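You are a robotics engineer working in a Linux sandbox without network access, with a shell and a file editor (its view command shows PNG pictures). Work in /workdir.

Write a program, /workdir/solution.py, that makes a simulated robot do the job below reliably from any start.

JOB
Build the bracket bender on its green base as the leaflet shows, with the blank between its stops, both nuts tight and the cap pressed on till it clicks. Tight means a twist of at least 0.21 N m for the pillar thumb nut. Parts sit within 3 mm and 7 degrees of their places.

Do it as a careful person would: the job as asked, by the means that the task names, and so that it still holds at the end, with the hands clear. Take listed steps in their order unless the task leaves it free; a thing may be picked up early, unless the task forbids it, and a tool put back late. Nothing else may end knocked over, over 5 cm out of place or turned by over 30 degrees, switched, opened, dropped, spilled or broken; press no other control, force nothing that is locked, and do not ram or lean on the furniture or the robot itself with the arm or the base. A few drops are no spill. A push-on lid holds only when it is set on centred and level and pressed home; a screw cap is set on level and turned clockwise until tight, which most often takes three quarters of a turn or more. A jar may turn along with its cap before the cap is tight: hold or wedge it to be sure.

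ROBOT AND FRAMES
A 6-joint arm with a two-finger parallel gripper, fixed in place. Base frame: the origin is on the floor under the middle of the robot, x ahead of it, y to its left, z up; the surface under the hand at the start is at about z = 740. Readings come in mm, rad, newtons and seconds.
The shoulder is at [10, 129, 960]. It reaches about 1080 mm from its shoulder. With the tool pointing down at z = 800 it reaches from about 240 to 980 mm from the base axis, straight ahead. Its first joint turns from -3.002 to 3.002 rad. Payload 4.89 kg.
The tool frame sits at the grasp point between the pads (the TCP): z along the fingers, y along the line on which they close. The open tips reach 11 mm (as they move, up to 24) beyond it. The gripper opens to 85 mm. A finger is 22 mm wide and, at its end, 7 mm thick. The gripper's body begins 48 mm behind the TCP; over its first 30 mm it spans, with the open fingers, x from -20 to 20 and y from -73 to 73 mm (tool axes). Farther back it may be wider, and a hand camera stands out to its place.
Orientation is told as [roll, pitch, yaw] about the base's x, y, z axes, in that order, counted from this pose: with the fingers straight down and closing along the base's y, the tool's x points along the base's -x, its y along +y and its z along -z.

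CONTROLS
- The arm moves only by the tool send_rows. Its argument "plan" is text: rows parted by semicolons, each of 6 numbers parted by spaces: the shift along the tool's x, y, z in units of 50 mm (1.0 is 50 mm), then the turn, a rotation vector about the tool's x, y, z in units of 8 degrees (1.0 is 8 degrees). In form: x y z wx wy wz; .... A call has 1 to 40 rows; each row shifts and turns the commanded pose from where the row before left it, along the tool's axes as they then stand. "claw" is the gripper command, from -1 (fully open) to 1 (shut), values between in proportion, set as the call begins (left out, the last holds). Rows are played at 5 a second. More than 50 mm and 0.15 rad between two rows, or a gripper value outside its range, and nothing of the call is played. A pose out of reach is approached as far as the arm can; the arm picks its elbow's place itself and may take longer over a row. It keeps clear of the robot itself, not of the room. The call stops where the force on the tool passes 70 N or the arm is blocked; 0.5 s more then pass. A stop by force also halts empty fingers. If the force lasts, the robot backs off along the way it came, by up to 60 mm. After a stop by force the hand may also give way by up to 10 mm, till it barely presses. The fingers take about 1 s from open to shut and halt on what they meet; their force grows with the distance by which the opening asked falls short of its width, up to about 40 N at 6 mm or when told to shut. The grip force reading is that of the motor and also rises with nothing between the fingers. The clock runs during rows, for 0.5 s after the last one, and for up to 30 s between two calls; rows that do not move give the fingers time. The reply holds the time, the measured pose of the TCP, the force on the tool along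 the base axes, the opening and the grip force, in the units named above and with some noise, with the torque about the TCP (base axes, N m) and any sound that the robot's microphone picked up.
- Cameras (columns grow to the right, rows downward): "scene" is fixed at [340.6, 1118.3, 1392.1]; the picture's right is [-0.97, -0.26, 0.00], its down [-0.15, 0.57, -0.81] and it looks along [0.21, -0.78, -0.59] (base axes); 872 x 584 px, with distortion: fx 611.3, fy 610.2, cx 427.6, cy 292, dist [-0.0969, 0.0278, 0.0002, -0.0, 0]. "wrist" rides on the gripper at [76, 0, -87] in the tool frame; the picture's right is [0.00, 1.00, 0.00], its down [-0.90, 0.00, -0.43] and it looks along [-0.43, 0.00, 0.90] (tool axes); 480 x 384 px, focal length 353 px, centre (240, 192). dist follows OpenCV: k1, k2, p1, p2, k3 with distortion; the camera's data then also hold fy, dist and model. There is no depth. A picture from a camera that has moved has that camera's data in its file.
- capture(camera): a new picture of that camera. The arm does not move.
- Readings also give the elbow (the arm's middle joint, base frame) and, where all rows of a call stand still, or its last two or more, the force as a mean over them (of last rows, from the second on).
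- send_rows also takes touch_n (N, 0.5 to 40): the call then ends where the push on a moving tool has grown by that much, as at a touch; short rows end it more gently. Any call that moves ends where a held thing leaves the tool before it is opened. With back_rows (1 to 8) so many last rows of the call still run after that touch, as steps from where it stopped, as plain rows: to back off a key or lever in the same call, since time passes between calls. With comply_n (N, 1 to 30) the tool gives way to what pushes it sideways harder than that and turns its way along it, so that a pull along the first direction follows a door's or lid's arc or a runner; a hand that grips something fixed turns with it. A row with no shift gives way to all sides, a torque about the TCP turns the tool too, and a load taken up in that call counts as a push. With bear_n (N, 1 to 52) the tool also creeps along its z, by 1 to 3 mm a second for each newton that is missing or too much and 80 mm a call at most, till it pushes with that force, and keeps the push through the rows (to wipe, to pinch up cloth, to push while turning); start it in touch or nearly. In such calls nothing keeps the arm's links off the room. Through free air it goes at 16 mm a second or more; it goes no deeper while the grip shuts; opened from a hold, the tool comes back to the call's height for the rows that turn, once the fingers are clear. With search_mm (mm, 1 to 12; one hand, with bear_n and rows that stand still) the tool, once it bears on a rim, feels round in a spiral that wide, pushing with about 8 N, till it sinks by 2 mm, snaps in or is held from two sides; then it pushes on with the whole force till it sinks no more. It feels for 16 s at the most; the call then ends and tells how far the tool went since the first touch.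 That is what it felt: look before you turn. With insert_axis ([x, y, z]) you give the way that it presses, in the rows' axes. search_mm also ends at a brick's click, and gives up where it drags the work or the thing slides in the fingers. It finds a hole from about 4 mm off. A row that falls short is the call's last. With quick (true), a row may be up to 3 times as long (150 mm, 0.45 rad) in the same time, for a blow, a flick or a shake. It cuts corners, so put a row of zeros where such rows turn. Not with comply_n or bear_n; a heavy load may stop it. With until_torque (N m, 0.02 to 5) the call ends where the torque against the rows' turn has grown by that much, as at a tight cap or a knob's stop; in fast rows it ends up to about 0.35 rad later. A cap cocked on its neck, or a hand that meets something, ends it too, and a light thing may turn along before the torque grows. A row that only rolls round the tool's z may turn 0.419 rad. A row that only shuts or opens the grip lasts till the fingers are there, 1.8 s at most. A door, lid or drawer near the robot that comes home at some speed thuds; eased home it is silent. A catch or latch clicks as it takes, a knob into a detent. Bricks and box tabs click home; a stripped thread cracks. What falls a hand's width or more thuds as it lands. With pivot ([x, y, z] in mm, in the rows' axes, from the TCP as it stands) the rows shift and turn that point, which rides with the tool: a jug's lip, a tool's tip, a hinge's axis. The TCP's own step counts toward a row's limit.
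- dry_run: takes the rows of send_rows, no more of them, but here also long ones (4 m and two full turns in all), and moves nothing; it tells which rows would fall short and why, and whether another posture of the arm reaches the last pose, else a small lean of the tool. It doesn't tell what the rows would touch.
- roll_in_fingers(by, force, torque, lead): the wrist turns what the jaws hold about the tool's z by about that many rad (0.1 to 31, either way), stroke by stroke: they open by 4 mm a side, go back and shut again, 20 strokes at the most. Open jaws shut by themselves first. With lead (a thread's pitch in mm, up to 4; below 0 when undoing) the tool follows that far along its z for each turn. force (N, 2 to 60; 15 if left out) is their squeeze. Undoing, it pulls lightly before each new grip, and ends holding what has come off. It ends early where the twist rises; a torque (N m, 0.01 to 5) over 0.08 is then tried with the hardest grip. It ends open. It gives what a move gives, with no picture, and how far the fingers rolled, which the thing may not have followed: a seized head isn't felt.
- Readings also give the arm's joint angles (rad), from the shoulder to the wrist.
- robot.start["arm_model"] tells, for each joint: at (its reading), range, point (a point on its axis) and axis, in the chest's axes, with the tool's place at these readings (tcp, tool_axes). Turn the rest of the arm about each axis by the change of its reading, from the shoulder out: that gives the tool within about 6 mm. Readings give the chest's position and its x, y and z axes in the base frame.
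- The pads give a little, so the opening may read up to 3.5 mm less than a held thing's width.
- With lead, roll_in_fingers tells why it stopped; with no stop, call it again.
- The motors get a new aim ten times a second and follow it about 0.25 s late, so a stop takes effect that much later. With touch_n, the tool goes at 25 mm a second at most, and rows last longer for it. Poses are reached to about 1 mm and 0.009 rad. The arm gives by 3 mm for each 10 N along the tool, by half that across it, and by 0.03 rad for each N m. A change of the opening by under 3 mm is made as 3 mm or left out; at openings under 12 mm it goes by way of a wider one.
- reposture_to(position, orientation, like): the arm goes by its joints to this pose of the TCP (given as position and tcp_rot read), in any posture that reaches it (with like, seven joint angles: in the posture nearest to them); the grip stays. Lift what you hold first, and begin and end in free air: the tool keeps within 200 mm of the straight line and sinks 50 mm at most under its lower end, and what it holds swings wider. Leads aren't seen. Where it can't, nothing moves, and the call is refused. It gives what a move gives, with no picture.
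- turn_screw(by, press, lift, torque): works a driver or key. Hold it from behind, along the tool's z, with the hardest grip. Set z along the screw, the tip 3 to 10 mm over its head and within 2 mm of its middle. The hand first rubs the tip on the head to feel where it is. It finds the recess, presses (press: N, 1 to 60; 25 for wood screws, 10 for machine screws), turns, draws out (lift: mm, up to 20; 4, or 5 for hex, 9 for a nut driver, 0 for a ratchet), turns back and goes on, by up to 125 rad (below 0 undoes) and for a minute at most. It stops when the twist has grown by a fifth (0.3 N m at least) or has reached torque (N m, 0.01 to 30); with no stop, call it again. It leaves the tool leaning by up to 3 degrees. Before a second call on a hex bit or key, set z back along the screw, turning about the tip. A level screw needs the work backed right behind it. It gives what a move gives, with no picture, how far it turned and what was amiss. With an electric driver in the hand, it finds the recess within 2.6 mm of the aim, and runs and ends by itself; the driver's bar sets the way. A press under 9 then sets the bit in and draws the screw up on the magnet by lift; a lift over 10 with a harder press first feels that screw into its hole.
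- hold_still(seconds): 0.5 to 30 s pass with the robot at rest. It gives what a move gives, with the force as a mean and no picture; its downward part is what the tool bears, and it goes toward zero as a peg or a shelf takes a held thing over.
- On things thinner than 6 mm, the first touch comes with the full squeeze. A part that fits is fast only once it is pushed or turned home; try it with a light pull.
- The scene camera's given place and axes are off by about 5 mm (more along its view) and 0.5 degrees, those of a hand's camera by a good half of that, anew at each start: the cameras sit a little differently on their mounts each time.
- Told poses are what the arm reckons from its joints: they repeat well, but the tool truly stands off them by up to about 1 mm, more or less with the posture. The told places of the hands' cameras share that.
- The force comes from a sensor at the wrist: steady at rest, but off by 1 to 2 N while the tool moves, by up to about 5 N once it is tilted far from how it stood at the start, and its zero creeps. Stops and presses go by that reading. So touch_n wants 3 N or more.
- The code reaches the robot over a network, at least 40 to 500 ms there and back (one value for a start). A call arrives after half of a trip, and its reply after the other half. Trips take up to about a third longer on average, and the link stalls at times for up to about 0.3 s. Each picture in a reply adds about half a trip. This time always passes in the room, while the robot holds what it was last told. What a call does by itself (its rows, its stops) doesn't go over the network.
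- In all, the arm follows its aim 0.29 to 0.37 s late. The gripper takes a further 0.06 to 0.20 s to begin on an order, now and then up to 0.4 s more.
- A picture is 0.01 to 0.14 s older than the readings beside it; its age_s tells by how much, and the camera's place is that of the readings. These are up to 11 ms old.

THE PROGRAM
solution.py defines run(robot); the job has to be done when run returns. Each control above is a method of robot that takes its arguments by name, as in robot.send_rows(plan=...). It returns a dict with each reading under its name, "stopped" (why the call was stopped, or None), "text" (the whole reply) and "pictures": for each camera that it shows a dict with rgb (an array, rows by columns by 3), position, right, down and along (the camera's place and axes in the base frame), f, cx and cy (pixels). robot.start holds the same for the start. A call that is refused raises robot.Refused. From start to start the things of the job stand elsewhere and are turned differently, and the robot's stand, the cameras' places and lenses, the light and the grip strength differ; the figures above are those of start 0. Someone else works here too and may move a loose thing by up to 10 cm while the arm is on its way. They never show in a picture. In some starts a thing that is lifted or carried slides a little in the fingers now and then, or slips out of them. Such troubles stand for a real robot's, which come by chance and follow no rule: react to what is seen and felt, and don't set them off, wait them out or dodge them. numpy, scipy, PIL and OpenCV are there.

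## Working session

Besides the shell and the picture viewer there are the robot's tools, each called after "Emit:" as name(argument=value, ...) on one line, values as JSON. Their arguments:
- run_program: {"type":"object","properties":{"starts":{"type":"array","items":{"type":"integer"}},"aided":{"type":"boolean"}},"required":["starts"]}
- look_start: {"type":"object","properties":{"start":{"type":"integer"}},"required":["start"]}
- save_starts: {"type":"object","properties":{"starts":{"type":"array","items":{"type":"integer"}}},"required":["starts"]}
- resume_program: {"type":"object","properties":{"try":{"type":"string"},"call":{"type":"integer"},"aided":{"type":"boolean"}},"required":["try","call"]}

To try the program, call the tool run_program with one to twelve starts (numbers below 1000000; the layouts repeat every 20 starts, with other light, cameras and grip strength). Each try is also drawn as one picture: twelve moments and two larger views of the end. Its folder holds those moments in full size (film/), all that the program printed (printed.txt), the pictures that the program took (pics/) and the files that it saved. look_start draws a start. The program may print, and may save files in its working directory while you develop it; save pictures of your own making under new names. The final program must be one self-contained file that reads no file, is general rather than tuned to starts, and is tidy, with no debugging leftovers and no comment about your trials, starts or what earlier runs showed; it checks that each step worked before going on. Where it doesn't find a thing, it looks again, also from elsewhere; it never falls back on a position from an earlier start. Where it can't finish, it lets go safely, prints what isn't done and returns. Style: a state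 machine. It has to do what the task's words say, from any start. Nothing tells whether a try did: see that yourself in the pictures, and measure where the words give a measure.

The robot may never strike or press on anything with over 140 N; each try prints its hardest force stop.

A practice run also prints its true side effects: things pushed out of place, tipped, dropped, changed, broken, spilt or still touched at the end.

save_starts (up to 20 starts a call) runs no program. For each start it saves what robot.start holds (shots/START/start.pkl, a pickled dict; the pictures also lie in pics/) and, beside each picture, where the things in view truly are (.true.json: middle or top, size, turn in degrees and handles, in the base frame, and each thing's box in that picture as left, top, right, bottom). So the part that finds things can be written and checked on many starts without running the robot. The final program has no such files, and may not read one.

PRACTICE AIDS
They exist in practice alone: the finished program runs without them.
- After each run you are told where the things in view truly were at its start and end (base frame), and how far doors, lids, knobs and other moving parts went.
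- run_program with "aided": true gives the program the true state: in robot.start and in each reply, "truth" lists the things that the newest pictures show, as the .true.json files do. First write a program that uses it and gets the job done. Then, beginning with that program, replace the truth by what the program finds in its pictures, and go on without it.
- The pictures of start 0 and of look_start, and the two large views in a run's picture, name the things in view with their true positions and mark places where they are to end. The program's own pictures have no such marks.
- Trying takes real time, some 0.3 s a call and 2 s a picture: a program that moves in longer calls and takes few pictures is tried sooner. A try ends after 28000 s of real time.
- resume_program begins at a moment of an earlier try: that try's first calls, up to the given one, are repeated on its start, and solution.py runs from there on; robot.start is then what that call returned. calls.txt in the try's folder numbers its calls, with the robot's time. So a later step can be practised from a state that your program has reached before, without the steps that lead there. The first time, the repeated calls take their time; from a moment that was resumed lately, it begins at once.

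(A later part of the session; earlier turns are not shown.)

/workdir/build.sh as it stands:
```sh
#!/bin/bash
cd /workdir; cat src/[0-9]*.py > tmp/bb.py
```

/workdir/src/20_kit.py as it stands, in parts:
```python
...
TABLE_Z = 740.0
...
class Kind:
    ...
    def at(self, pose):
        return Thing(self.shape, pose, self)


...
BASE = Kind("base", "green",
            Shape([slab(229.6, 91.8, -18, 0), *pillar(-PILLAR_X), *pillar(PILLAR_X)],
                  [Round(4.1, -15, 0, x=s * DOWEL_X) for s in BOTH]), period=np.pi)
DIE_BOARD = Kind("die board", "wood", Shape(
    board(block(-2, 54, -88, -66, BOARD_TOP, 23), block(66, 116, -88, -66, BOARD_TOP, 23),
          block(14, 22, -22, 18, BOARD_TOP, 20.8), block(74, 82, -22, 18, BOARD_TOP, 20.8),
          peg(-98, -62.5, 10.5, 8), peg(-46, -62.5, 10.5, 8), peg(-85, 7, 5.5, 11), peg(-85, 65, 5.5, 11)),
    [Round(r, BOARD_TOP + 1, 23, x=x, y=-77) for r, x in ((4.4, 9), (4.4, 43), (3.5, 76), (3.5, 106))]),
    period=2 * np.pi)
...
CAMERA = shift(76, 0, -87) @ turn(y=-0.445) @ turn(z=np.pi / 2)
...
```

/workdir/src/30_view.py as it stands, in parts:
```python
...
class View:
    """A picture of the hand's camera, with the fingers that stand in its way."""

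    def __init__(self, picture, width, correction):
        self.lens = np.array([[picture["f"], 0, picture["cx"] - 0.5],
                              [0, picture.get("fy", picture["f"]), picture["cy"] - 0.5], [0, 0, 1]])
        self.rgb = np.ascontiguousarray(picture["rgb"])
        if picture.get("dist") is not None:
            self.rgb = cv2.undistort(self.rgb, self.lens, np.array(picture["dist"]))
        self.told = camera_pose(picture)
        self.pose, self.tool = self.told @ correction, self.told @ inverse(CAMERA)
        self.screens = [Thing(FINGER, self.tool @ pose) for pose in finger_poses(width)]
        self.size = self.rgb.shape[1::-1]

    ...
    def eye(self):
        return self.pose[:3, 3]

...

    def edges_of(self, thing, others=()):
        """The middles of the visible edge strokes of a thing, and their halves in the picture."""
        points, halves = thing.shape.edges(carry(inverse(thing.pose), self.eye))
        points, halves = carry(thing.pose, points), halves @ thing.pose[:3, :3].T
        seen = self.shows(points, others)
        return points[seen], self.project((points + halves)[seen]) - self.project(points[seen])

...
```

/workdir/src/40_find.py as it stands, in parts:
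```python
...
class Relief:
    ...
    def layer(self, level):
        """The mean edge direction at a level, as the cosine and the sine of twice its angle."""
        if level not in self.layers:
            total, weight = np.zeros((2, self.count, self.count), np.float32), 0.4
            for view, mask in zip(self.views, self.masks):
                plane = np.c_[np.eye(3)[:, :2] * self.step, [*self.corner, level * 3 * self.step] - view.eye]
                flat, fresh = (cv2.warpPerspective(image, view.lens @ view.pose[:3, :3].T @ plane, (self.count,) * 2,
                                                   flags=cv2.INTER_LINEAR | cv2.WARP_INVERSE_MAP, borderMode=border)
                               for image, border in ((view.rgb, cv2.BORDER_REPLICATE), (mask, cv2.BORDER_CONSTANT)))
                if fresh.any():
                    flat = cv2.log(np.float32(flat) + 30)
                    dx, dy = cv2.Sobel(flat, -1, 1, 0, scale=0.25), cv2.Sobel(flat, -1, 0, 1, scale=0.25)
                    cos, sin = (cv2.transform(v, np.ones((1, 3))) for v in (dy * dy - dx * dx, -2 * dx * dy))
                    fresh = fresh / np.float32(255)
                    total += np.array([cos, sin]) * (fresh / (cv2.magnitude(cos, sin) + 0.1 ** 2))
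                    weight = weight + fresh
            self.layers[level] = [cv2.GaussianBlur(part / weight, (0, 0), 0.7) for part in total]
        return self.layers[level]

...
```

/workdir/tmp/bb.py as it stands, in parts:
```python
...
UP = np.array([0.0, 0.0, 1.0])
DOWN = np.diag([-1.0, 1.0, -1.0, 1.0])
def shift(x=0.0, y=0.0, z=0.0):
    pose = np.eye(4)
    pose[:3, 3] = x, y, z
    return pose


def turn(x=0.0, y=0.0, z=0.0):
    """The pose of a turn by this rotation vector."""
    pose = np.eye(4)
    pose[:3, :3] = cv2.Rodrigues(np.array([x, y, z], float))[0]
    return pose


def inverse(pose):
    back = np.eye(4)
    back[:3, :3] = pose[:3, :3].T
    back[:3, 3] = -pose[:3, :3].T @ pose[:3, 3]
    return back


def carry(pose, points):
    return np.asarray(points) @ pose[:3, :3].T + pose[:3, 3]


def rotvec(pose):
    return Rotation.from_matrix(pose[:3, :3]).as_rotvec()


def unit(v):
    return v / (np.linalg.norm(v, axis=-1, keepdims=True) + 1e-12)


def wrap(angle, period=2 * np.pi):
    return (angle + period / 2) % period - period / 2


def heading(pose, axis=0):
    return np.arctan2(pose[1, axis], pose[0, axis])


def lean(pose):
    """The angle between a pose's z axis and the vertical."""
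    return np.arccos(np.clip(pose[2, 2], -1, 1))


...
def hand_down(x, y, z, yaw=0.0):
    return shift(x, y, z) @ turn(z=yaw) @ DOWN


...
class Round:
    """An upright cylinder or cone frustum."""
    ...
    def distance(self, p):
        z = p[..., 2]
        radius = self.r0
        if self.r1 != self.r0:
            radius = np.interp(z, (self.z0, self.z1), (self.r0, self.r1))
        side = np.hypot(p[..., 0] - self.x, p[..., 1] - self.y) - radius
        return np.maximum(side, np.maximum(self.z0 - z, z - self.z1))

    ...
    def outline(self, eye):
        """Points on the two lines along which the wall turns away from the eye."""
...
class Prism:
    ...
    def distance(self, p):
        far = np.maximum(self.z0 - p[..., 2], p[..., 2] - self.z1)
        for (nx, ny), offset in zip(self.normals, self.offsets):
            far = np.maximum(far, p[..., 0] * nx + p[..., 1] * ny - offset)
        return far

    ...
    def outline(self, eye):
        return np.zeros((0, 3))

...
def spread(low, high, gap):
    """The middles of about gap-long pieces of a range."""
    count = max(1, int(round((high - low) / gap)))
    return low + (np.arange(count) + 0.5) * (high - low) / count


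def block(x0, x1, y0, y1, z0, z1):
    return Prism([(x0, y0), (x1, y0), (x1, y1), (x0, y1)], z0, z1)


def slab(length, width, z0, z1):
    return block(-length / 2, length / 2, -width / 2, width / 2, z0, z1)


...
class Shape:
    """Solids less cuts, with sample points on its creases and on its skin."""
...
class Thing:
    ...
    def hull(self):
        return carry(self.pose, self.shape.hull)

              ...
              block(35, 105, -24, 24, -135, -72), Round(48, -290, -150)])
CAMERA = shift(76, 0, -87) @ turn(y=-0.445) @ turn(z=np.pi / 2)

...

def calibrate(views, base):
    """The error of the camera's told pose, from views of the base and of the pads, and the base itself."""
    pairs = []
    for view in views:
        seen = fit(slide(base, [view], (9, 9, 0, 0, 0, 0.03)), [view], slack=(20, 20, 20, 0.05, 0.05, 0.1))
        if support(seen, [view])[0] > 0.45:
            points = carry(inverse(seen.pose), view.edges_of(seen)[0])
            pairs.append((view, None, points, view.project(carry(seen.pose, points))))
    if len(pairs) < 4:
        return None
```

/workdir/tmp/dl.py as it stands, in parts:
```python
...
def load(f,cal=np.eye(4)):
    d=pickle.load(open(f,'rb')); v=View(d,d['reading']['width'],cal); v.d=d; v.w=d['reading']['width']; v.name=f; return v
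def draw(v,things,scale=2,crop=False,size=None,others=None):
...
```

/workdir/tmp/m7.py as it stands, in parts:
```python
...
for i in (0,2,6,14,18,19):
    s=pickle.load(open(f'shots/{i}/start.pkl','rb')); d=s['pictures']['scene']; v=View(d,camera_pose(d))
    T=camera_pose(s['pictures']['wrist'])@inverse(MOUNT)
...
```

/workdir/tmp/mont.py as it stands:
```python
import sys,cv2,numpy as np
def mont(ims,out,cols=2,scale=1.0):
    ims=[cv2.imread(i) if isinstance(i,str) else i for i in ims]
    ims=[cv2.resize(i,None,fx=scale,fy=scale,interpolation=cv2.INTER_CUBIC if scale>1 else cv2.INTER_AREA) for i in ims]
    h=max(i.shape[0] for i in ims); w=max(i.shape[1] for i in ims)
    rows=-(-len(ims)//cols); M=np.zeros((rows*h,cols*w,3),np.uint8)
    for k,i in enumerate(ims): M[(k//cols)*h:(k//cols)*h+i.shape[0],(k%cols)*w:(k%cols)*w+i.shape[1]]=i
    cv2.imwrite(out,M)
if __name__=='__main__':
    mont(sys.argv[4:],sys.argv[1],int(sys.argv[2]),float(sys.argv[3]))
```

View /workdir/tmp/a.png

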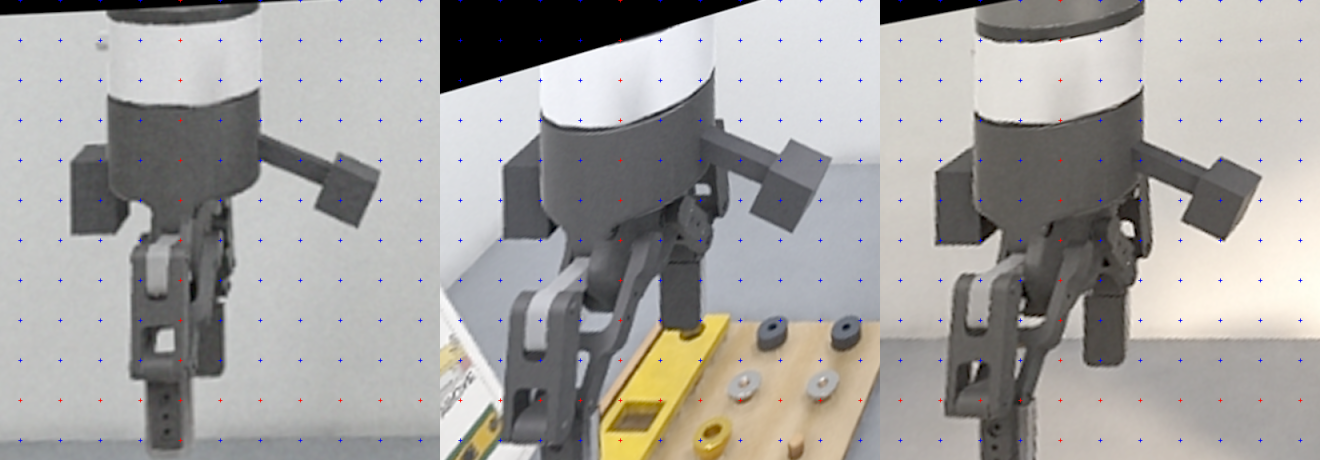

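```bash
cd /workdir; python3 - <<'E'
s=open('src/20_kit.py').read()
a=s.index('PAD = '); b=s.index('CAMERA =')
s=s[:a]+'''FINGER = Shape([block(-11, 11, 0, 7, -37, 0), block(-8, 8, 7, 13.5, -37, -7),
                block(-14, 14, 0, 16, -60, -35), block(-14, 14, 16, 40, -75, -41)])
PALM = Shape([slab(40, 128, -100, -48), Round(39, -200, -92), block(-55, -30, -22, 22, -127, -86),
              block(35, 100, -14, 14, -135, -86)])
'''+s[b:]
open('src/20_kit.py','w').write(s)
s=open('src/40_find.py').read()
s=s[:s.index('def calibrate')]
open('src/40_find.py','w').write(s)
E
cat > src/50_arm.py <<'E'

# ---------------------------------------------------------------- the arm

class Trouble(Exception):
    """A step that did not work."""


class Arm:
    """Moves the tool from pose to pose, and knows which poses it can take."""

    def __init__(self, robot):
        self.robot, self.reply = robot, robot.start
        self.shoulder = np.add(robot.start["chest position"], robot.start["arm_model"]["point"][0])

    @property
    def pose(self):
        pose = shift(*self.reply["position"])
        pose[:3, :3] = Rotation.from_euler("xyz", self.reply["tcp_rot"]).as_matrix()
        return pose @ DOWN

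    @property
    def width(self):
        return self.reply["width"]

    def posture(self, pose):
        """For a pose of the tool: the arm's bearing, its stretch, the wrist's roll and the wrist's corners."""
        wrist = carry(pose, [0, 0, -242])
        x, y, _ = wrist - self.shoulder
        bearing = np.arctan2(y, x) - np.arcsin(min(1, 134 / np.hypot(x, y)))
        side = np.array([-np.sin(bearing), np.cos(bearing), 0])
        forward = unit(np.cross(pose[:3, 2], side))
        corners = np.array([wrist, wrist - 100 * forward, wrist - 100 * forward - 134 * side])
        roll = np.arctan2(forward @ pose[:3, 1], -forward @ pose[:3, 0])
        return bearing, np.linalg.norm(corners[2] - self.shoulder), roll, corners

    def reaches(self, pose):
        _, stretch, roll, corners = self.posture(pose)
        return 260 < stretch < 808 and abs(roll) < 2.85 and np.hypot(*(corners[0] - self.shoulder)[:2]) > 270

    def between(self, start, goal):
        """The poses on the way to a goal; the hand rolls the way that the wrist's range allows."""
        ends = []
        for pose in (start, goal):
            swing = unit(np.cross(pose[:3, 2], UP)) * lean(pose @ DOWN)
            yaw, bearing = heading(turn(*-swing) @ pose @ DOWN), self.posture(pose)[0]
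            ends.append(np.r_[pose[:3, 3], swing, bearing + wrap(yaw - bearing)])
        change = ends[1] - ends[0]
        angle = np.linalg.norm(change[3:6]) + abs(change[6])
        count = int(max(np.linalg.norm(change[:3]) / 40, angle / 0.14)) + 1
        return [shift(*q[:3]) @ turn(*q[3:6]) @ turn(z=q[6]) @ DOWN for q in np.linspace(*ends, count + 1)[1:]]

    def play(self, poses, **options):
        """Sends the rows that lead through these poses; tells why the arm stopped early, or None."""
        steps = [inverse(a) @ b for a, b in zip([self.pose, *poses], poses)]
        rows = [" ".join(f"{v:.5f}" for v in [*step[:3, 3] / 50, *rotvec(step) / np.radians(8)]) for step in steps]
        for first in range(0, len(rows), 40):
            self.reply = self.robot.send_rows(plan=";".join(rows[first:first + 40]), **options)
            if self.reply["stopped"]:
                break
        return self.reply["stopped"]

    def route(self, goals):
        """Poses through the goals. The last step is long enough for the motors to take up its aim exactly."""
        poses = [self.pose]
        for goal in goals:
            poses += self.between(poses[-1], goal)
        return poses[1:] + [shift(z=3) @ poses[-1] @ turn(z=0.03), poses[-1]]

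    def go(self, *goals, width=None):
        """Moves through free air."""
        stopped = self.play(self.route(goals), **({} if width is None else claw(width)))
        miss = inverse(self.pose) @ goals[-1]
        if stopped or np.linalg.norm(miss[:3, 3]) > 4 or np.linalg.norm(rotvec(miss)) > 0.04:
            raise Trouble(f"the arm did not arrive ({stopped or 'out of reach'})")

    def rise(self, height, step=30, **options):
        """Moves straight up, or down if the height is below zero."""
        count = int(abs(height) / step) + 1
        return self.play([shift(z=height * (k + 1) / count) @ self.pose for k in range(count)], **options)

    def set_width(self, width):
        self.play([self.pose], **claw(width))


def claw(width):
    return {"claw": float(np.clip(1 - width / 42.5, -1, 1))}

E
./build.sh; cat tmp/bb.py > solution.py; cat >> solution.py <<'E'
def run(robot):
    import pickle
    arm=Arm(robot); out=[]
    poses=[hand_down(470,y,1130,a) for y,a in ((-220,-0.3),(110,0),(440,0.35))]
    if arm.pose[1,3]>110: poses=poses[::-1]
    for p in poses:
        arm.go(p)
        out.append(robot.capture(camera='wrist')['pictures']['wrist'])
        po=arm.posture(arm.pose)
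        if abs(po[0]-arm.reply['joint angles'][0])>.01 or abs(po[2]-arm.reply['joint angles'][6])>.01: print(po[:3],arm.reply['joint angles'])
E
```

```text
(no output)
```

Emit:
run_program(starts=[24,21,26,36,29,34])

```text
start 24: the program ran to its end; ended at 10 s after 6 calls; force stops 0; side effects: none; picture: runs/008_start24/film.png
truly, at the start (base frame, mm): bender base middle [525.0, 453.0, 794.0], turned 40.0 degrees; channel die middle [399.0, 684.0, 761.0], turned -45.0 degrees; scribed bracket blank middle [351.0, 636.0, 762.0], turned -45.0 degrees; punch plate middle [753.0, 329.0, 763.0], turned -44.0 degrees; forming punch middle [641.0, 335.0, 776.0], turned -44.0 degrees; steel dowel middle [315.0, 740.0, 764.0], turned -103.0 degrees; blank stop middle [318.0, 564.0, 763.0], turned -45.0 degrees; spring seat middle [205.0, 697.0, 759.0], turned -45.0 degrees; urethane spring middle [198.0, 780.0, 755.0], turned 51.0 degrees; guide bush middle [631.0, 252.0, 759.0], turned 97.0 degrees; pillar washer middle [682.0, 195.0, 759.0], turned -44.0 degrees; steel dowel middle [298.0, 692.0, 764.0], turned 42.0 degrees; blank stop middle [339.0, 543.0, 763.0], turned -45.0 degrees; spring seat middle [242.0, 660.0, 759.0], turned -45.0 degrees; urethane spring middle [251.0, 830.0, 755.0], turned -137.0 degrees; guide bush middle [692.0, 286.0, 759.0], turned -44.0 degrees
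truly, at the end (base frame, mm): bender base middle [525.0, 453.0, 794.0], turned 40.0 degrees; channel die middle [399.0, 684.0, 761.0], turned -45.0 degrees; scribed bracket blank middle [351.0, 636.0, 762.0], turned -45.0 degrees; punch plate middle [753.0, 329.0, 763.0], turned -44.0 degrees; forming punch middle [641.0, 335.0, 776.0], turned -44.0 degrees; steel dowel middle [315.0, 740.0, 764.0], turned -103.0 degrees; blank stop middle [318.0, 564.0, 763.0], turned -45.0 degrees; spring seat middle [205.0, 697.0, 759.0], turned -45.0 degrees; urethane spring middle [198.0, 780.0, 755.0], turned 51.0 degrees; guide bush middle [631.0, 252.0, 759.0], turned 97.0 degrees; pillar washer middle [682.0, 195.0, 759.0], turned -44.0 degrees; steel dowel middle [298.0, 692.0, 764.0], turned 42.0 degrees; blank stop middle [339.0, 543.0, 763.0], turned -45.0 degrees; spring seat middle [242.0, 660.0, 759.0], turned -45.0 degrees; urethane spring middle [251.0, 830.0, 755.0], turned -137.0 degrees; guide bush middle [692.0, 286.0, 759.0], turned -44.0 degrees

start 21: the program ran to its end; ended at 10 s after 6 calls; force stops 0; side effects: none; picture: runs/008_start21/film.png
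truly, at the start (base frame, mm): bender base middle [650.0, -175.0, 794.0], turned -90.0 degrees; channel die middle [742.0, 51.0, 761.0], turned -91.0 degrees; scribed bracket blank middle [674.0, 53.0, 762.0], turned -91.0 degrees; punch plate middle [722.0, -441.0, 763.0], turned -91.0 degrees; forming punch middle [650.0, -354.0, 776.0], turned -91.0 degrees; steel dowel middle [714.0, 221.0, 764.0], turned 148.0 degrees; blank stop middle [599.0, 26.0, 763.0], turned -91.0 degrees; spring seat middle [618.0, 200.0, 759.0], turned -91.0 degrees; urethane spring middle [687.0, 185.0, 771.0], turned -91.0 degrees; guide bush middle [517.0, -567.0, 752.0], turned -45.0 degrees; pillar washer middle [576.0, -480.0, 759.0], turned -91.0 degrees; steel dowel middle [619.0, 81.0, 764.0], turned -117.0 degrees; blank stop middle [598.0, -4.0, 763.0], turned -91.0 degrees; spring seat middle [616.0, 148.0, 759.0], turned -91.0 degrees; urethane spring middle [772.0, 198.0, 771.0], turned -148.0 degrees; guide bush middle [649.0, -425.0, 759.0], turned -91.0 degrees
truly, at the end (base frame, mm): bender base middle [650.0, -175.0, 794.0], turned -90.0 degrees; channel die middle [742.0, 51.0, 761.0], turned -91.0 degrees; scribed bracket blank middle [674.0, 53.0, 762.0], turned -91.0 degrees; punch plate middle [722.0, -441.0, 763.0], turned -91.0 degrees; forming punch middle [650.0, -354.0, 776.0], turned -91.0 degrees; steel dowel middle [714.0, 221.0, 764.0], turned 148.0 degrees; blank stop middle [599.0, 26.0, 763.0], turned -91.0 degrees; spring seat middle [618.0, 200.0, 759.0], turned -91.0 degrees; urethane spring middle [687.0, 185.0, 771.0], turned -91.0 degrees; guide bush middle [517.0, -567.0, 752.0], turned -45.0 degrees; pillar washer middle [576.0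, -480.0, 759.0], turned -91.0 degrees; steel dowel middle [619.0, 81.0, 764.0], turned -117.0 degrees; blank stop middle [598.0, -4.0, 763.0], turned -91.0 degrees; spring seat middle [616.0, 148.0, 759.0], turned -91.0 degrees; urethane spring middle [772.0, 198.0, 771.0], turned -148.0 degrees; guide bush middle [649.0, -425.0, 759.0], turned -91.0 degrees

start 26: the program ran to its end; ended at 8 s after 6 calls; force stops 0; side effects: none; picture: runs/008_start26/film.png
truly, at the start (base frame, mm): bender base middle [595.0, 241.0, 794.0], turned 48.0 degrees; channel die middle [674.0, 452.0, 761.0], turned -93.0 degrees; scribed bracket blank middle [606.0, 455.0, 762.0], turned -93.0 degrees; punch plate middle [672.0, -50.0, 763.0], turned -90.0 degrees; forming punch middle [585.0, 122.0, 765.0], turned -179.0 degrees; steel dowel middle [584.0, 572.0, 764.0], turned 19.0 degrees; blank stop middle [530.0, 431.0, 763.0], turned -93.0 degrees; spring seat middle [553.0, 604.0, 759.0], turned -93.0 degrees; urethane spring middle [686.0, 657.0, 755.0], turned -8.0 degrees; guide bush middle [526.0, -36.0, 759.0], turned -90.0 degrees; pillar washer middle [526.0, -92.0, 759.0], turned -90.0 degrees; steel dowel middle [500.0, 601.0, 764.0], turned 144.0 degrees; blank stop middle [529.0, 401.0, 763.0], turned -93.0 degrees; spring seat middle [550.0, 552.0, 759.0], turned -93.0 degrees; urethane spring middle [682.0, 585.0, 771.0], turned -93.0 degrees; guide bush middle [598.0, -36.0, 759.0], turned -90.0 degrees
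truly, at the end (base frame, mm): bender base middle [595.0, 241.0, 794.0], turned 48.0 degrees; channel die middle [674.0, 452.0, 761.0], turned -93.0 degrees; scribed bracket blank middle [606.0, 455.0, 762.0], turned -93.0 degrees; punch plate middle [672.0, -50.0, 763.0], turned -90.0 degrees; forming punch middle [585.0, 122.0, 765.0], turned -179.0 degrees; steel dowel middle [584.0, 572.0, 764.0], turned 19.0 degrees; blank stop middle [530.0, 431.0, 763.0], turned -93.0 degrees; spring seat middle [553.0, 604.0, 759.0], turned -93.0 degrees; urethane spring middle [686.0, 657.0, 755.0], turned -8.0 degrees; guide bush middle [526.0, -36.0, 759.0], turned -90.0 degrees; pillar washer middle [526.0, -92.0, 759.0], turned -90.0 degrees; steel dowel middle [500.0, 601.0, 764.0], turned 144.0 degrees; blank stop middle [529.0, 401.0, 763.0], turned -93.0 degrees; spring seat middle [550.0, 552.0, 759.0], turned -93.0 degrees; urethane spring middle [682.0, 585.0, 771.0], turned -93.0 degrees; guide bush middle [598.0, -36.0, 759.0], turned -90.0 degrees

start 36: the program crashed; ended at 9 s after 5 calls; force stops 0; side effects: none; picture: runs/008_start36/film.png
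truly, at the start (base frame, mm): bender base middle [600.0, 375.0, 794.0], turned -90.0 degrees; channel die middle [666.0, 602.0, 761.0], turned -90.0 degrees; scribed bracket blank middle [598.0, 602.0, 762.0], turned -90.0 degrees; punch plate middle [672.0, 100.0, 763.0], turned -90.0 degrees; forming punch middle [598.0, 185.0, 776.0], turned -90.0 degrees; steel dowel middle [561.0, 518.0, 755.0], turned -85.0 degrees; blank stop middle [524.0, 574.0, 763.0], turned -90.0 degrees; spring seat middle [538.0, 748.0, 759.0], turned -90.0 degrees; urethane spring middle [689.0, 816.0, 754.0], turned 179.0 degrees; guide bush middle [467.0, 4.0, 753.0], turned -32.0 degrees; pillar washer middle [526.0, 58.0, 759.0], turned -90.0 degrees; steel dowel middle [618.0, 676.0, 764.0], turned 175.0 degrees; blank stop middle [553.0, 534.0, 753.0], turned -170.0 degrees; spring seat middle [538.0, 696.0, 759.0], turned -90.0 degrees; urethane spring middle [660.0, 705.0, 771.0], turned 119.0 degrees; guide bush middle [598.0, 114.0, 759.0], turned -90.0 degrees
truly, at the end (base frame, mm): bender base middle [600.0, 375.0, 794.0], turned -90.0 degrees; channel die middle [666.0, 602.0, 761.0], turned -90.0 degrees; scribed bracket blank middle [598.0, 602.0, 762.0], turned -90.0 degrees; punch plate middle [672.0, 100.0, 763.0], turned -90.0 degrees; forming punch middle [598.0, 185.0, 776.0], turned -90.0 degrees; steel dowel middle [561.0, 518.0, 755.0], turned -85.0 degrees; blank stop middle [524.0, 574.0, 763.0], turned -90.0 degrees; spring seat middle [538.0, 748.0, 759.0], turned -90.0 degrees; urethane spring middle [689.0, 816.0, 754.0], turned 179.0 degrees; guide bush middle [467.0, 4.0, 753.0], turned -32.0 degrees; pillar washer middle [526.0, 58.0, 759.0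], turned -90.0 degrees; steel dowel middle [618.0, 676.0, 764.0], turned 175.0 degrees; blank stop middle [553.0, 534.0, 753.0], turned -170.0 degrees; spring seat middle [538.0, 696.0, 759.0], turned -90.0 degrees; urethane spring middle [660.0, 705.0, 771.0], turned 119.0 degrees; guide bush middle [598.0, 114.0, 759.0], turned -90.0 degrees
Traceback (most recent call last):
  File "solution.py", line 731, in run
    arm.go(p)
    ~~~~~~^^^
  File "solution.py", line 711, in go
    raise Trouble(f"the arm did not arrive ({stopped or 'out of reach'})")
<run_path>.Trouble: the arm did not arrive (stopped in row 11: the arm was blocked (forearm on something outside); the commanded pose is now the measured one)

start 29: the program crashed; ended at 3 s after 1 calls; force stops 0; side effects: none; picture: runs/008_start29/film.png
truly, at the start (base frame, mm): bender base middle [592.0, 356.0, 794.0], turned -139.0 degrees; channel die middle [666.0, 602.0, 761.0], turned -90.0 degrees; scribed bracket blank middle [598.0, 602.0, 762.0], turned -90.0 degrees; punch plate middle [672.0, 100.0, 763.0], turned -90.0 degrees; forming punch middle [598.0, 185.0, 776.0], turned -90.0 degrees; steel dowel middle [612.0, 687.0, 764.0], turned -141.0 degrees; blank stop middle [524.0, 574.0, 763.0], turned -90.0 degrees; spring seat middle [538.0, 748.0, 759.0], turned -90.0 degrees; urethane spring middle [608.0, 735.0, 771.0], turned -90.0 degrees; guide bush middle [526.0, 114.0, 759.0], turned -90.0 degrees; pillar washer middle [526.0, 58.0, 759.0], turned -90.0 degrees; steel dowel middle [496.0, 747.0, 764.0], turned -11.0 degrees; blank stop middle [524.0, 544.0, 763.0], turned -90.0 degrees; spring seat middle [538.0, 696.0, 759.0], turned -90.0 degrees;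 urethane spring middle [664.0, 814.0, 754.0], turned 2.0 degrees; guide bush middle [598.0, 114.0, 759.0], turned -90.0 degrees
truly, at the end (base frame, mm): bender base middle [592.0, 356.0, 794.0], turned -139.0 degrees; channel die middle [666.0, 602.0, 761.0], turned -90.0 degrees; scribed bracket blank middle [598.0, 602.0, 762.0], turned -90.0 degrees; punch plate middle [672.0, 100.0, 763.0], turned -90.0 degrees; forming punch middle [598.0, 185.0, 776.0], turned -90.0 degrees; steel dowel middle [612.0, 687.0, 764.0], turned -141.0 degrees; blank stop middle [524.0, 574.0, 763.0], turned -90.0 degrees; spring seat middle [538.0, 748.0, 759.0], turned -90.0 degrees; urethane spring middle [608.0, 735.0, 771.0], turned -90.0 degrees; guide bush middle [526.0, 114.0, 759.0], turned -90.0 degrees; pillar washer middle [526.0, 58.0, 759.0], turned -90.0 degrees; steel dowel middle [496.0, 747.0, 764.0], turned -11.0 degrees; blank stop middle [524.0, 544.0, 763.0], turned -90.0 degrees; spring seat middle [538.0, 696.0, 759.0], turned -90.0 degrees; urethane spring middle [664.0, 814.0, 754.0], turned 2.0 degrees; guide bush middle [598.0, 114.0, 759.0], turned -90.0 degrees
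Traceback (most recent call last):
  File "solution.py", line 731, in run
    arm.go(p)
    ~~~~~~^^^
  File "solution.py", line 711, in go
    raise Trouble(f"the arm did not arrive ({stopped or 'out of reach'})")
<run_path>.Trouble: the arm did not arrive (stopped in row 10: the arm was blocked (forearm on something outside); the commanded pose is now the measured one)

start 34: the program ran to its end; ended at 11 s after 6 calls; force stops 0; side effects: none; picture: runs/008_start34/film.png
truly, at the start (base frame, mm): bender base middle [650.0, 325.0, 794.0], turned -90.0 degrees; channel die middle [716.0, 552.0, 761.0], turned -90.0 degrees; scribed bracket blank middle [648.0, 552.0, 762.0], turned -90.0 degrees; punch plate middle [722.0, 50.0, 763.0], turned -90.0 degrees; forming punch middle [648.0, 135.0, 776.0], turned -90.0 degrees; steel dowel middle [648.0, 638.0, 764.0], turned 68.0 degrees; blank stop middle [574.0, 524.0, 763.0], turned -90.0 degrees; spring seat middle [588.0, 698.0, 759.0], turned -90.0 degrees; urethane spring middle [658.0, 685.0, 771.0], turned -90.0 degrees; guide bush middle [576.0, 64.0, 759.0], turned -90.0 degrees; pillar washer middle [576.0, 8.0, 759.0], turned -90.0 degrees; steel dowel middle [562.0, 456.0, 744.0], turned 173.0 degrees; blank stop middle [574.0, 494.0, 763.0], turned -90.0 degrees; spring seat middle [588.0, 646.0, 759.0], turned -90.0 degrees; urethane spring middle [685.0, 753.0, 755.0], turned -171.0 degrees; guide bush middle [648.0, 64.0, 759.0], turned -90.0 degrees
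truly, at the end (base frame, mm): bender base middle [650.0, 325.0, 794.0], turned -90.0 degrees; channel die middle [716.0, 552.0, 761.0], turned -90.0 degrees; scribed bracket blank middle [648.0, 552.0, 762.0], turned -90.0 degrees; punch plate middle [722.0, 50.0, 763.0], turned -90.0 degrees; forming punch middle [648.0, 135.0, 776.0], turned -90.0 degrees; steel dowel middle [648.0, 638.0, 764.0], turned 68.0 degrees; blank stop middle [574.0, 524.0, 763.0], turned -90.0 degrees; spring seat middle [588.0, 698.0, 759.0], turned -90.0 degrees; urethane spring middle [658.0, 685.0, 771.0], turned -90.0 degrees; guide bush middle [576.0, 64.0, 759.0], turned -90.0 degrees; pillar washer middle [576.0, 8.0, 759.0], turned -90.0 degrees; steel dowel middle [562.0, 456.0, 744.0], turned 173.0 degrees; blank stop middle [574.0, 494.0, 763.0], turned -90.0 degrees; spring seat middle [588.0, 646.0, 759.0], turned -90.0 degrees; urethane spring middle [685.0, 753.0, 755.0], turned -171.0 degrees; guide bush middle [648.0, 64.0, 759.0], turned -90.0 degrees
```

```bash
cd /workdir; ls runs/008_start36 runs/008_start36/*; cat runs/008_start36/calls.txt | cut -c1-300; cat runs/008_start29/calls.txt | cut -c1-300; python3 tmp/mont.py tmp/a.png 2 0.9 $(ls runs/008_start36/film/* | tail -2) $(ls runs/008_start29/film/* | tail -2)
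```

```text
runs/008_start36/calls.txt
runs/008_start36/film.png
runs/008_start36/printed.txt
runs/008_start36/solution.py

runs/008_start36:
calls.txt
film
film.png
pics
printed.txt
solution.py

runs/008_start36/film:
00_0s.png
01_0s.png
02_0s.png
03_6s.png
04_6s.png
05_6s.png
06_6s.png
07_6s.png
08_6s.png
09_9s.png
10_9s.png
11_9s.png

runs/008_start36/pics:
000_scene.json
000_scene.png
000_wrist.json
000_wrist.png
002_wrist.json
002_wrist.png
005_wrist.json
005_wrist.png
1 2.3 s send_rows
2 2.5 s capture
3 5.5 s send_rows
4 5.6 s capture
5 9.3 s send_rows
1 3.2 s send_rows
```

View /workdir/tmp/a.png

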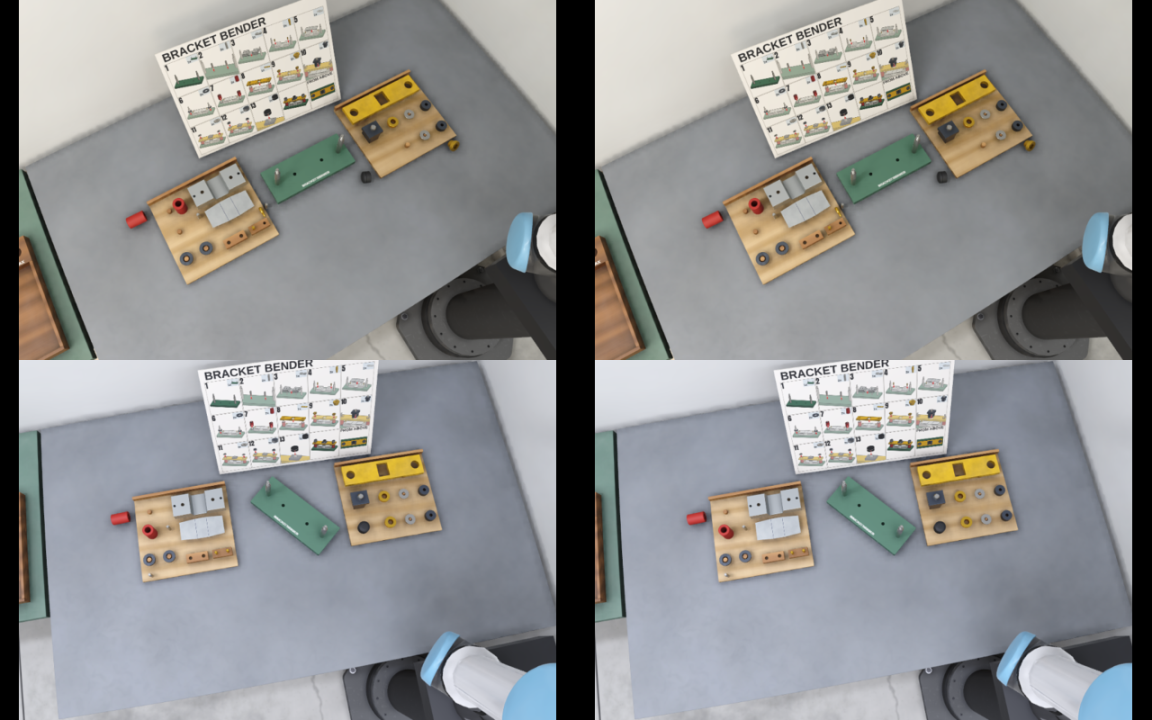

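```bash
cd /workdir
python3 - <<'E'
s=open('src/30_view.py').read()
s=s.replace('''    """A picture of the hand's camera, with the fingers that stand in its way."""

    def __init__(self, picture, width, correction):''','''    """A picture, with the pose of its camera and the fingers that stand in its way."""

    def __init__(self, picture, tool, width, correction=np.eye(4)):''')
s=s.replace("self.pose, self.tool = self.told @ correction, self.told @ inverse(CAMERA)","self.pose, self.tool = self.told @ correction, tool")
s=s.replace('''    def edges_of(self''','''    def laid_flat(self, image, corner, step, count, z, border=cv2.BORDER_CONSTANT):
        """An image of this view, laid on a square of the level plane at height z."""
        plane = self.lens @ self.pose[:3, :3].T @ np.c_[np.eye(3)[:, :2] * step, [*corner, z] - self.eye]
        return cv2.warpPerspective(image, plane, (count, count), flags=cv2.INTER_LINEAR | cv2.WARP_INVERSE_MAP,
                                   borderMode=border)

    def edges_of(self''')
open('src/30_view.py','w').write(s)
s=open('src/40_find.py').read()
a=s.index("                plane = np.c_"); b=s.index("            self.layers[level] =")
s=s[:a]+'''                square = self.corner, self.step, self.count, level * 3 * self.step
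                fresh = view.laid_flat(mask, *square) / np.float32(255)
                if fresh.any():
                    flat = cv2.log(np.float32(view.laid_flat(view.rgb, *square, cv2.BORDER_REPLICATE)) + 30)
                    dx, dy = cv2.Sobel(flat, -1, 1, 0, scale=0.25), cv2.Sobel(flat, -1, 0, 1, scale=0.25)
                    cos, sin = (cv2.transform(v, np.ones((1, 3))) for v in (dy * dy - dx * dx, -2 * dx * dy))
                    total += np.array([cos, sin]) * (fresh / (cv2.magnitude(cos, sin) + 0.1 ** 2))
                    weight = weight + fresh
'''+s[b:]
s+='''
def patches(kind, views, centre, radius, count):
    """The places where a patch of the base's green or of a board's wood colour has that thing's outline."""
    step, z = 5.0, TABLE_Z - kind.shape.low[2]
    corner, size = np.array(centre[:2]) - radius, int(2 * radius / step)
    coloured = np.zeros((size, size), np.float32)
    for view in views:
        logs = np.log(np.float32(view.rgb) + 8)
        tone = logs @ np.float32([-0.7, 1, -0.3] if kind is BASE else [0.8, 0.2, -1])
        tone = np.clip((tone - np.percentile(tone[::4, ::4], 35)) / (0.07 if kind is BASE else 0.15) - 1, 0, 1)
        coloured = np.maximum(coloured, view.laid_flat(np.float32(tone), corner, step, size, z))
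    x, y = np.meshgrid(*[step * np.arange(-40, 41)] * 2)
    yaws, scores = spread(0, np.pi, 0.06), []
    for yaw in yaws:
        far = kind.shape.solids[0].distance(carry(turn(z=-yaw), np.stack([x, y, 0 * x], -1)) + [0, 0, -kind.sunk])
        inside, rim = far <= 0, (far > 0) & (far < 25)
        scores.append(cv2.filter2D(coloured, -1, np.float32(inside / inside.sum() - rim / rim.sum()),
                                   borderType=cv2.BORDER_CONSTANT))
    best, found = np.max(scores, 0), []
    while len(found) < count and best.max() > 0.3:
        row, column = np.unravel_index(best.argmax(), best.shape)
        yaw = yaws[np.argmax([score[row, column] for score in scores])]
        found.append(kind.at(shift(*(corner + step * np.array([column, row])), z) @ turn(z=yaw)))
        found[-1].peak = best.max()
        cv2.circle(best, (int(column), int(row)), int(230 / step), 0, -1)
    return found

'''.replace(" + [0, 0, -kind.sunk]","")
open('src/40_find.py','w').write(s)
E
sed -i '/^CAMERA = /d' src/20_kit.py; ./build.sh
python3 - <<'E'
s=open('tmp/dl.py').read()
s=s.replace("v=View(d,d['reading']['width'],cal)","v=View(d,rpose(d['reading']),d['reading']['width'],cal)")
s+='''
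def rpose(r):
    p=shift(*r['position']); p[:3,:3]=Rotation.from_euler('xyz',r['tcp_rot']).as_matrix(); return p@DOWN
'''
open('tmp/dl.py','w').write(s)
E
cat > tmp/t4.py <<'E'
from dl import *
import json
for i in range(20):
    s=pickle.load(open(f'shots/{i}/start.pkl','rb')); vs=[View(p,rpose(s),85) for p in s['pictures'].values()]
    tr=[l for l in open('tmp/survey.txt').read().split('== ')[i+1].split('\n') if 'bender base' in l][0].split('[')[1].split(']')[0]
    t0=time.time(); b=patches(BASE,vs,(500,150),750,2); 
    w=patches(DIE_BOARD,vs,b[0].middle,520,3) if b else []
    f=lambda t:'(%.0f %.0f %.0f° %.2f)'%(*t.pose[:2,3],np.degrees(heading(t.pose)),t.peak)
    print(i,tr,*map(f,b),'|',*map(f,w),'%.1f'%(time.time()-t0))
E
python3 tmp/t4.py
```

```text
0 600.0, 325.0, 794.0 (685 35 92° 0.67) (590 335 92° 0.66) | (605 60 2° 0.62) 0.3
1 650.0, -175.0, 794.0 (735 -440 88° 0.64) (655 -180 88° 0.59) | (660 -425 178° 0.71) 0.3
2 609.0, 368.0, 794.0 (605 365 5° 0.72) (680 45 88° 0.61) | (605 65 2° 0.67) (595 640 5° 0.62) 0.3
3 646.0, 38.0, 794.0 (640 55 2° 0.80) (900 755 126° 0.62) | (645 -235 88° 0.80) (665 350 175° 0.57) 0.3
4 525.0, 453.0, 794.0 (515 455 40° 0.90) (760 340 133° 0.62) | (695 280 137° 0.69) (255 740 47° 0.49) 0.3
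5 708.0, 99.0, 794.0 (705 100 12° 0.66) (785 -200 81° 0.65) | (720 -180 175° 0.73) (715 355 92° 0.57) 0.3
6 595.0, 241.0, 794.0 (590 240 50° 0.78) (685 -45 92° 0.71) | (615 -30 2° 0.67) (635 565 175° 0.45) (910 570 92° 0.32) 0.3
7 600.0, 75.0, 794.0 (595 80 88° 0.84) (555 670 68° 0.64) | (595 -190 88° 0.79) (610 350 92° 0.51) 0.3
8 585.0, 294.0, 794.0 (585 295 5° 0.83) (695 50 88° 0.58) | (615 50 88° 0.74) (610 600 92° 0.62) 0.3
9 592.0, 356.0, 794.0 (590 360 40° 0.79) (685 100 92° 0.58) | (605 100 88° 0.75) (610 650 88° 0.64) 0.3
10 583.0, 407.0, 794.0 (595 415 133° 0.76) (840 285 133° 0.68) | (775 240 47° 0.67) (375 650 43° 0.52) 0.3
11 610.0, 357.0, 794.0 (605 365 171° 0.81) (530 -225 106° 0.64) | (605 70 178° 0.72) (620 655 178° 0.54) 0.3
12 600.0, 175.0, 794.0 (600 190 88° 0.75) (855 880 178° 0.55) | (600 -85 88° 0.80) (565 450 88° 0.47) 0.3
13 596.0, 215.0, 794.0 (590 210 175° 0.80) (105 680 109° 0.63) | (610 -60 88° 0.78) (575 490 92° 0.52) 0.3
14 650.0, 325.0, 794.0 (645 315 88° 0.85) (735 45 92° 0.65) | (655 20 2° 0.71) (650 595 92° 0.54) 0.3
15 584.0, 257.0, 794.0 (570 245 137° 0.78) (675 -15 92° 0.75) | (600 5 2° 0.68) (595 540 2° 0.55) 0.3
16 600.0, 375.0, 794.0 (605 380 88° 0.72) (690 105 88° 0.67) | (615 120 2° 0.63) (615 660 88° 0.52) 0.3
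17 600.0, 349.0, 794.0 (595 360 19° 0.80) (685 100 92° 0.56) | (610 115 2° 0.71) (605 690 178° 0.55) 0.3
18 685.0, -195.0, 794.0 (690 -190 175° 0.79) (790 -405 88° 0.62) | (715 -385 178° 0.70) (710 150 92° 0.55) 0.3
19 659.0, 254.0, 794.0 (655 260 5° 0.74) (740 40 88° 0.70) | (665 60 2° 0.64) (665 660 2° 0.56) 0.3
```

```bash
cd /workdir; python3 - <<'E'
s=open('src/40_find.py').read()
s=s.replace('''        logs = np.log(np.float32(view.rgb) + 8)
        tone = logs @ np.float32([-0.7, 1, -0.3] if kind is BASE else [0.8, 0.2, -1])
        tone = np.clip((tone - np.percentile(tone[::4, ::4], 35)) / (0.07 if kind is BASE else 0.15) - 1, 0, 1)
        coloured = np.maximum(coloured, view.laid_flat(np.float32(tone), corner, step, size, z))
''','''        logs = np.log(np.float32(view.rgb) + 8)
        logs -= logs[..., 1:2]
        red, _, blue = cv2.split(logs - np.median(logs[::4, ::4], (0, 1)))
        tone = np.minimum(-red / 0.1, -blue / 0.04) if kind is BASE else np.minimum((red - blue) / 0.15, 20 * red + 2)
        coloured = np.maximum(coloured, view.laid_flat(np.clip(tone - 1, 0, 1), corner, step, size, z))
    coloured = cv2.morphologyEx(coloured, cv2.MORPH_CLOSE, cv2.getStructuringElement(cv2.MORPH_ELLIPSE, (15, 15)))
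''')
open('src/40_find.py','w').write(s)
E
./build.sh; python3 tmp/t4.py
```

```text
0 600.0, 325.0, 794.0 (595 335 95° 0.67) | (600 600 95° 0.68) (605 60 2° 0.57) 0.3
1 650.0, -175.0, 794.0 (650 -175 88° 0.75) (910 515 2° 0.49) | (685 100 85° 0.76) (660 -425 178° 0.65) (935 -260 88° 0.34) 0.3
2 609.0, 368.0, 794.0 (605 365 5° 0.73) | (605 570 5° 0.70) (605 65 2° 0.67) 0.3
3 646.0, 38.0, 794.0 (640 50 2° 0.84) (900 755 126° 0.40) | (645 -235 88° 0.81) (660 290 175° 0.67) (865 -105 64° 0.32) 0.3
4 525.0, 453.0, 794.0 (515 455 40° 0.95) | (320 675 43° 0.73) (695 275 137° 0.67) (775 515 109° 0.32) 0.3
5 708.0, 99.0, 794.0 (705 100 12° 0.91) (885 760 2° 0.37) | (710 355 88° 0.80) (715 -210 175° 0.68) (960 10 81° 0.45) 0.3
6 595.0, 241.0, 794.0 (595 245 47° 0.82) | (605 -45 92° 0.65) (610 505 85° 0.52) (915 565 95° 0.37) 0.3
7 600.0, 75.0, 794.0 (595 80 88° 0.89) (845 765 2° 0.56) | (595 -190 88° 0.82) (610 350 92° 0.67) (855 -10 109° 0.36) 0.3
8 585.0, 294.0, 794.0 (585 295 5° 0.88) | (605 600 88° 0.79) (610 50 92° 0.76) (865 210 116° 0.34) 0.3
9 592.0, 356.0, 794.0 (590 360 40° 0.84) | (610 650 88° 0.79) (600 100 92° 0.75) (840 225 109° 0.36) 0.3
10 583.0, 407.0, 794.0 (595 415 133° 0.77) (65 855 36° 0.34) | (395 620 133° 0.78) (800 220 47° 0.68) (770 640 154° 0.36) 0.3
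11 610.0, 357.0, 794.0 (605 360 171° 0.83) | (600 55 92° 0.71) (620 635 178° 0.71) (895 190 5° 0.52) 0.3
12 600.0, 175.0, 794.0 (595 190 88° 0.86) (555 855 2° 0.53) | (600 -85 92° 0.81) (600 450 88° 0.55) (850 75 112° 0.31) 0.3
13 596.0, 215.0, 794.0 (595 210 178° 0.84) (855 880 168° 0.34) | (605 -60 92° 0.79) (605 490 92° 0.65) (835 125 85° 0.33) 0.3
14 650.0, 325.0, 794.0 (645 315 88° 0.91) | (645 595 88° 0.75) (655 20 178° 0.67) (895 235 33° 0.38) 0.3
15 584.0, 257.0, 794.0 (570 245 137° 0.81) | (590 535 88° 0.74) (600 -40 178° 0.65) (835 185 81° 0.47) 0.3
16 600.0, 375.0, 794.0 (605 380 88° 0.76) | (615 660 88° 0.68) (615 125 2° 0.57) (870 310 109° 0.40) 0.3
17 600.0, 349.0, 794.0 (595 360 23° 0.81) | (605 670 178° 0.71) (610 115 2° 0.65) (910 160 95° 0.32) 0.3
18 685.0, -195.0, 794.0 (685 -195 178° 0.76) (870 555 12° 0.37) | (710 150 92° 0.76) (710 -425 178° 0.64) (970 -245 95° 0.49) 0.3
19 659.0, 254.0, 794.0 (655 260 5° 0.78) | (665 580 2° 0.68) (660 60 2° 0.64) 0.3
```

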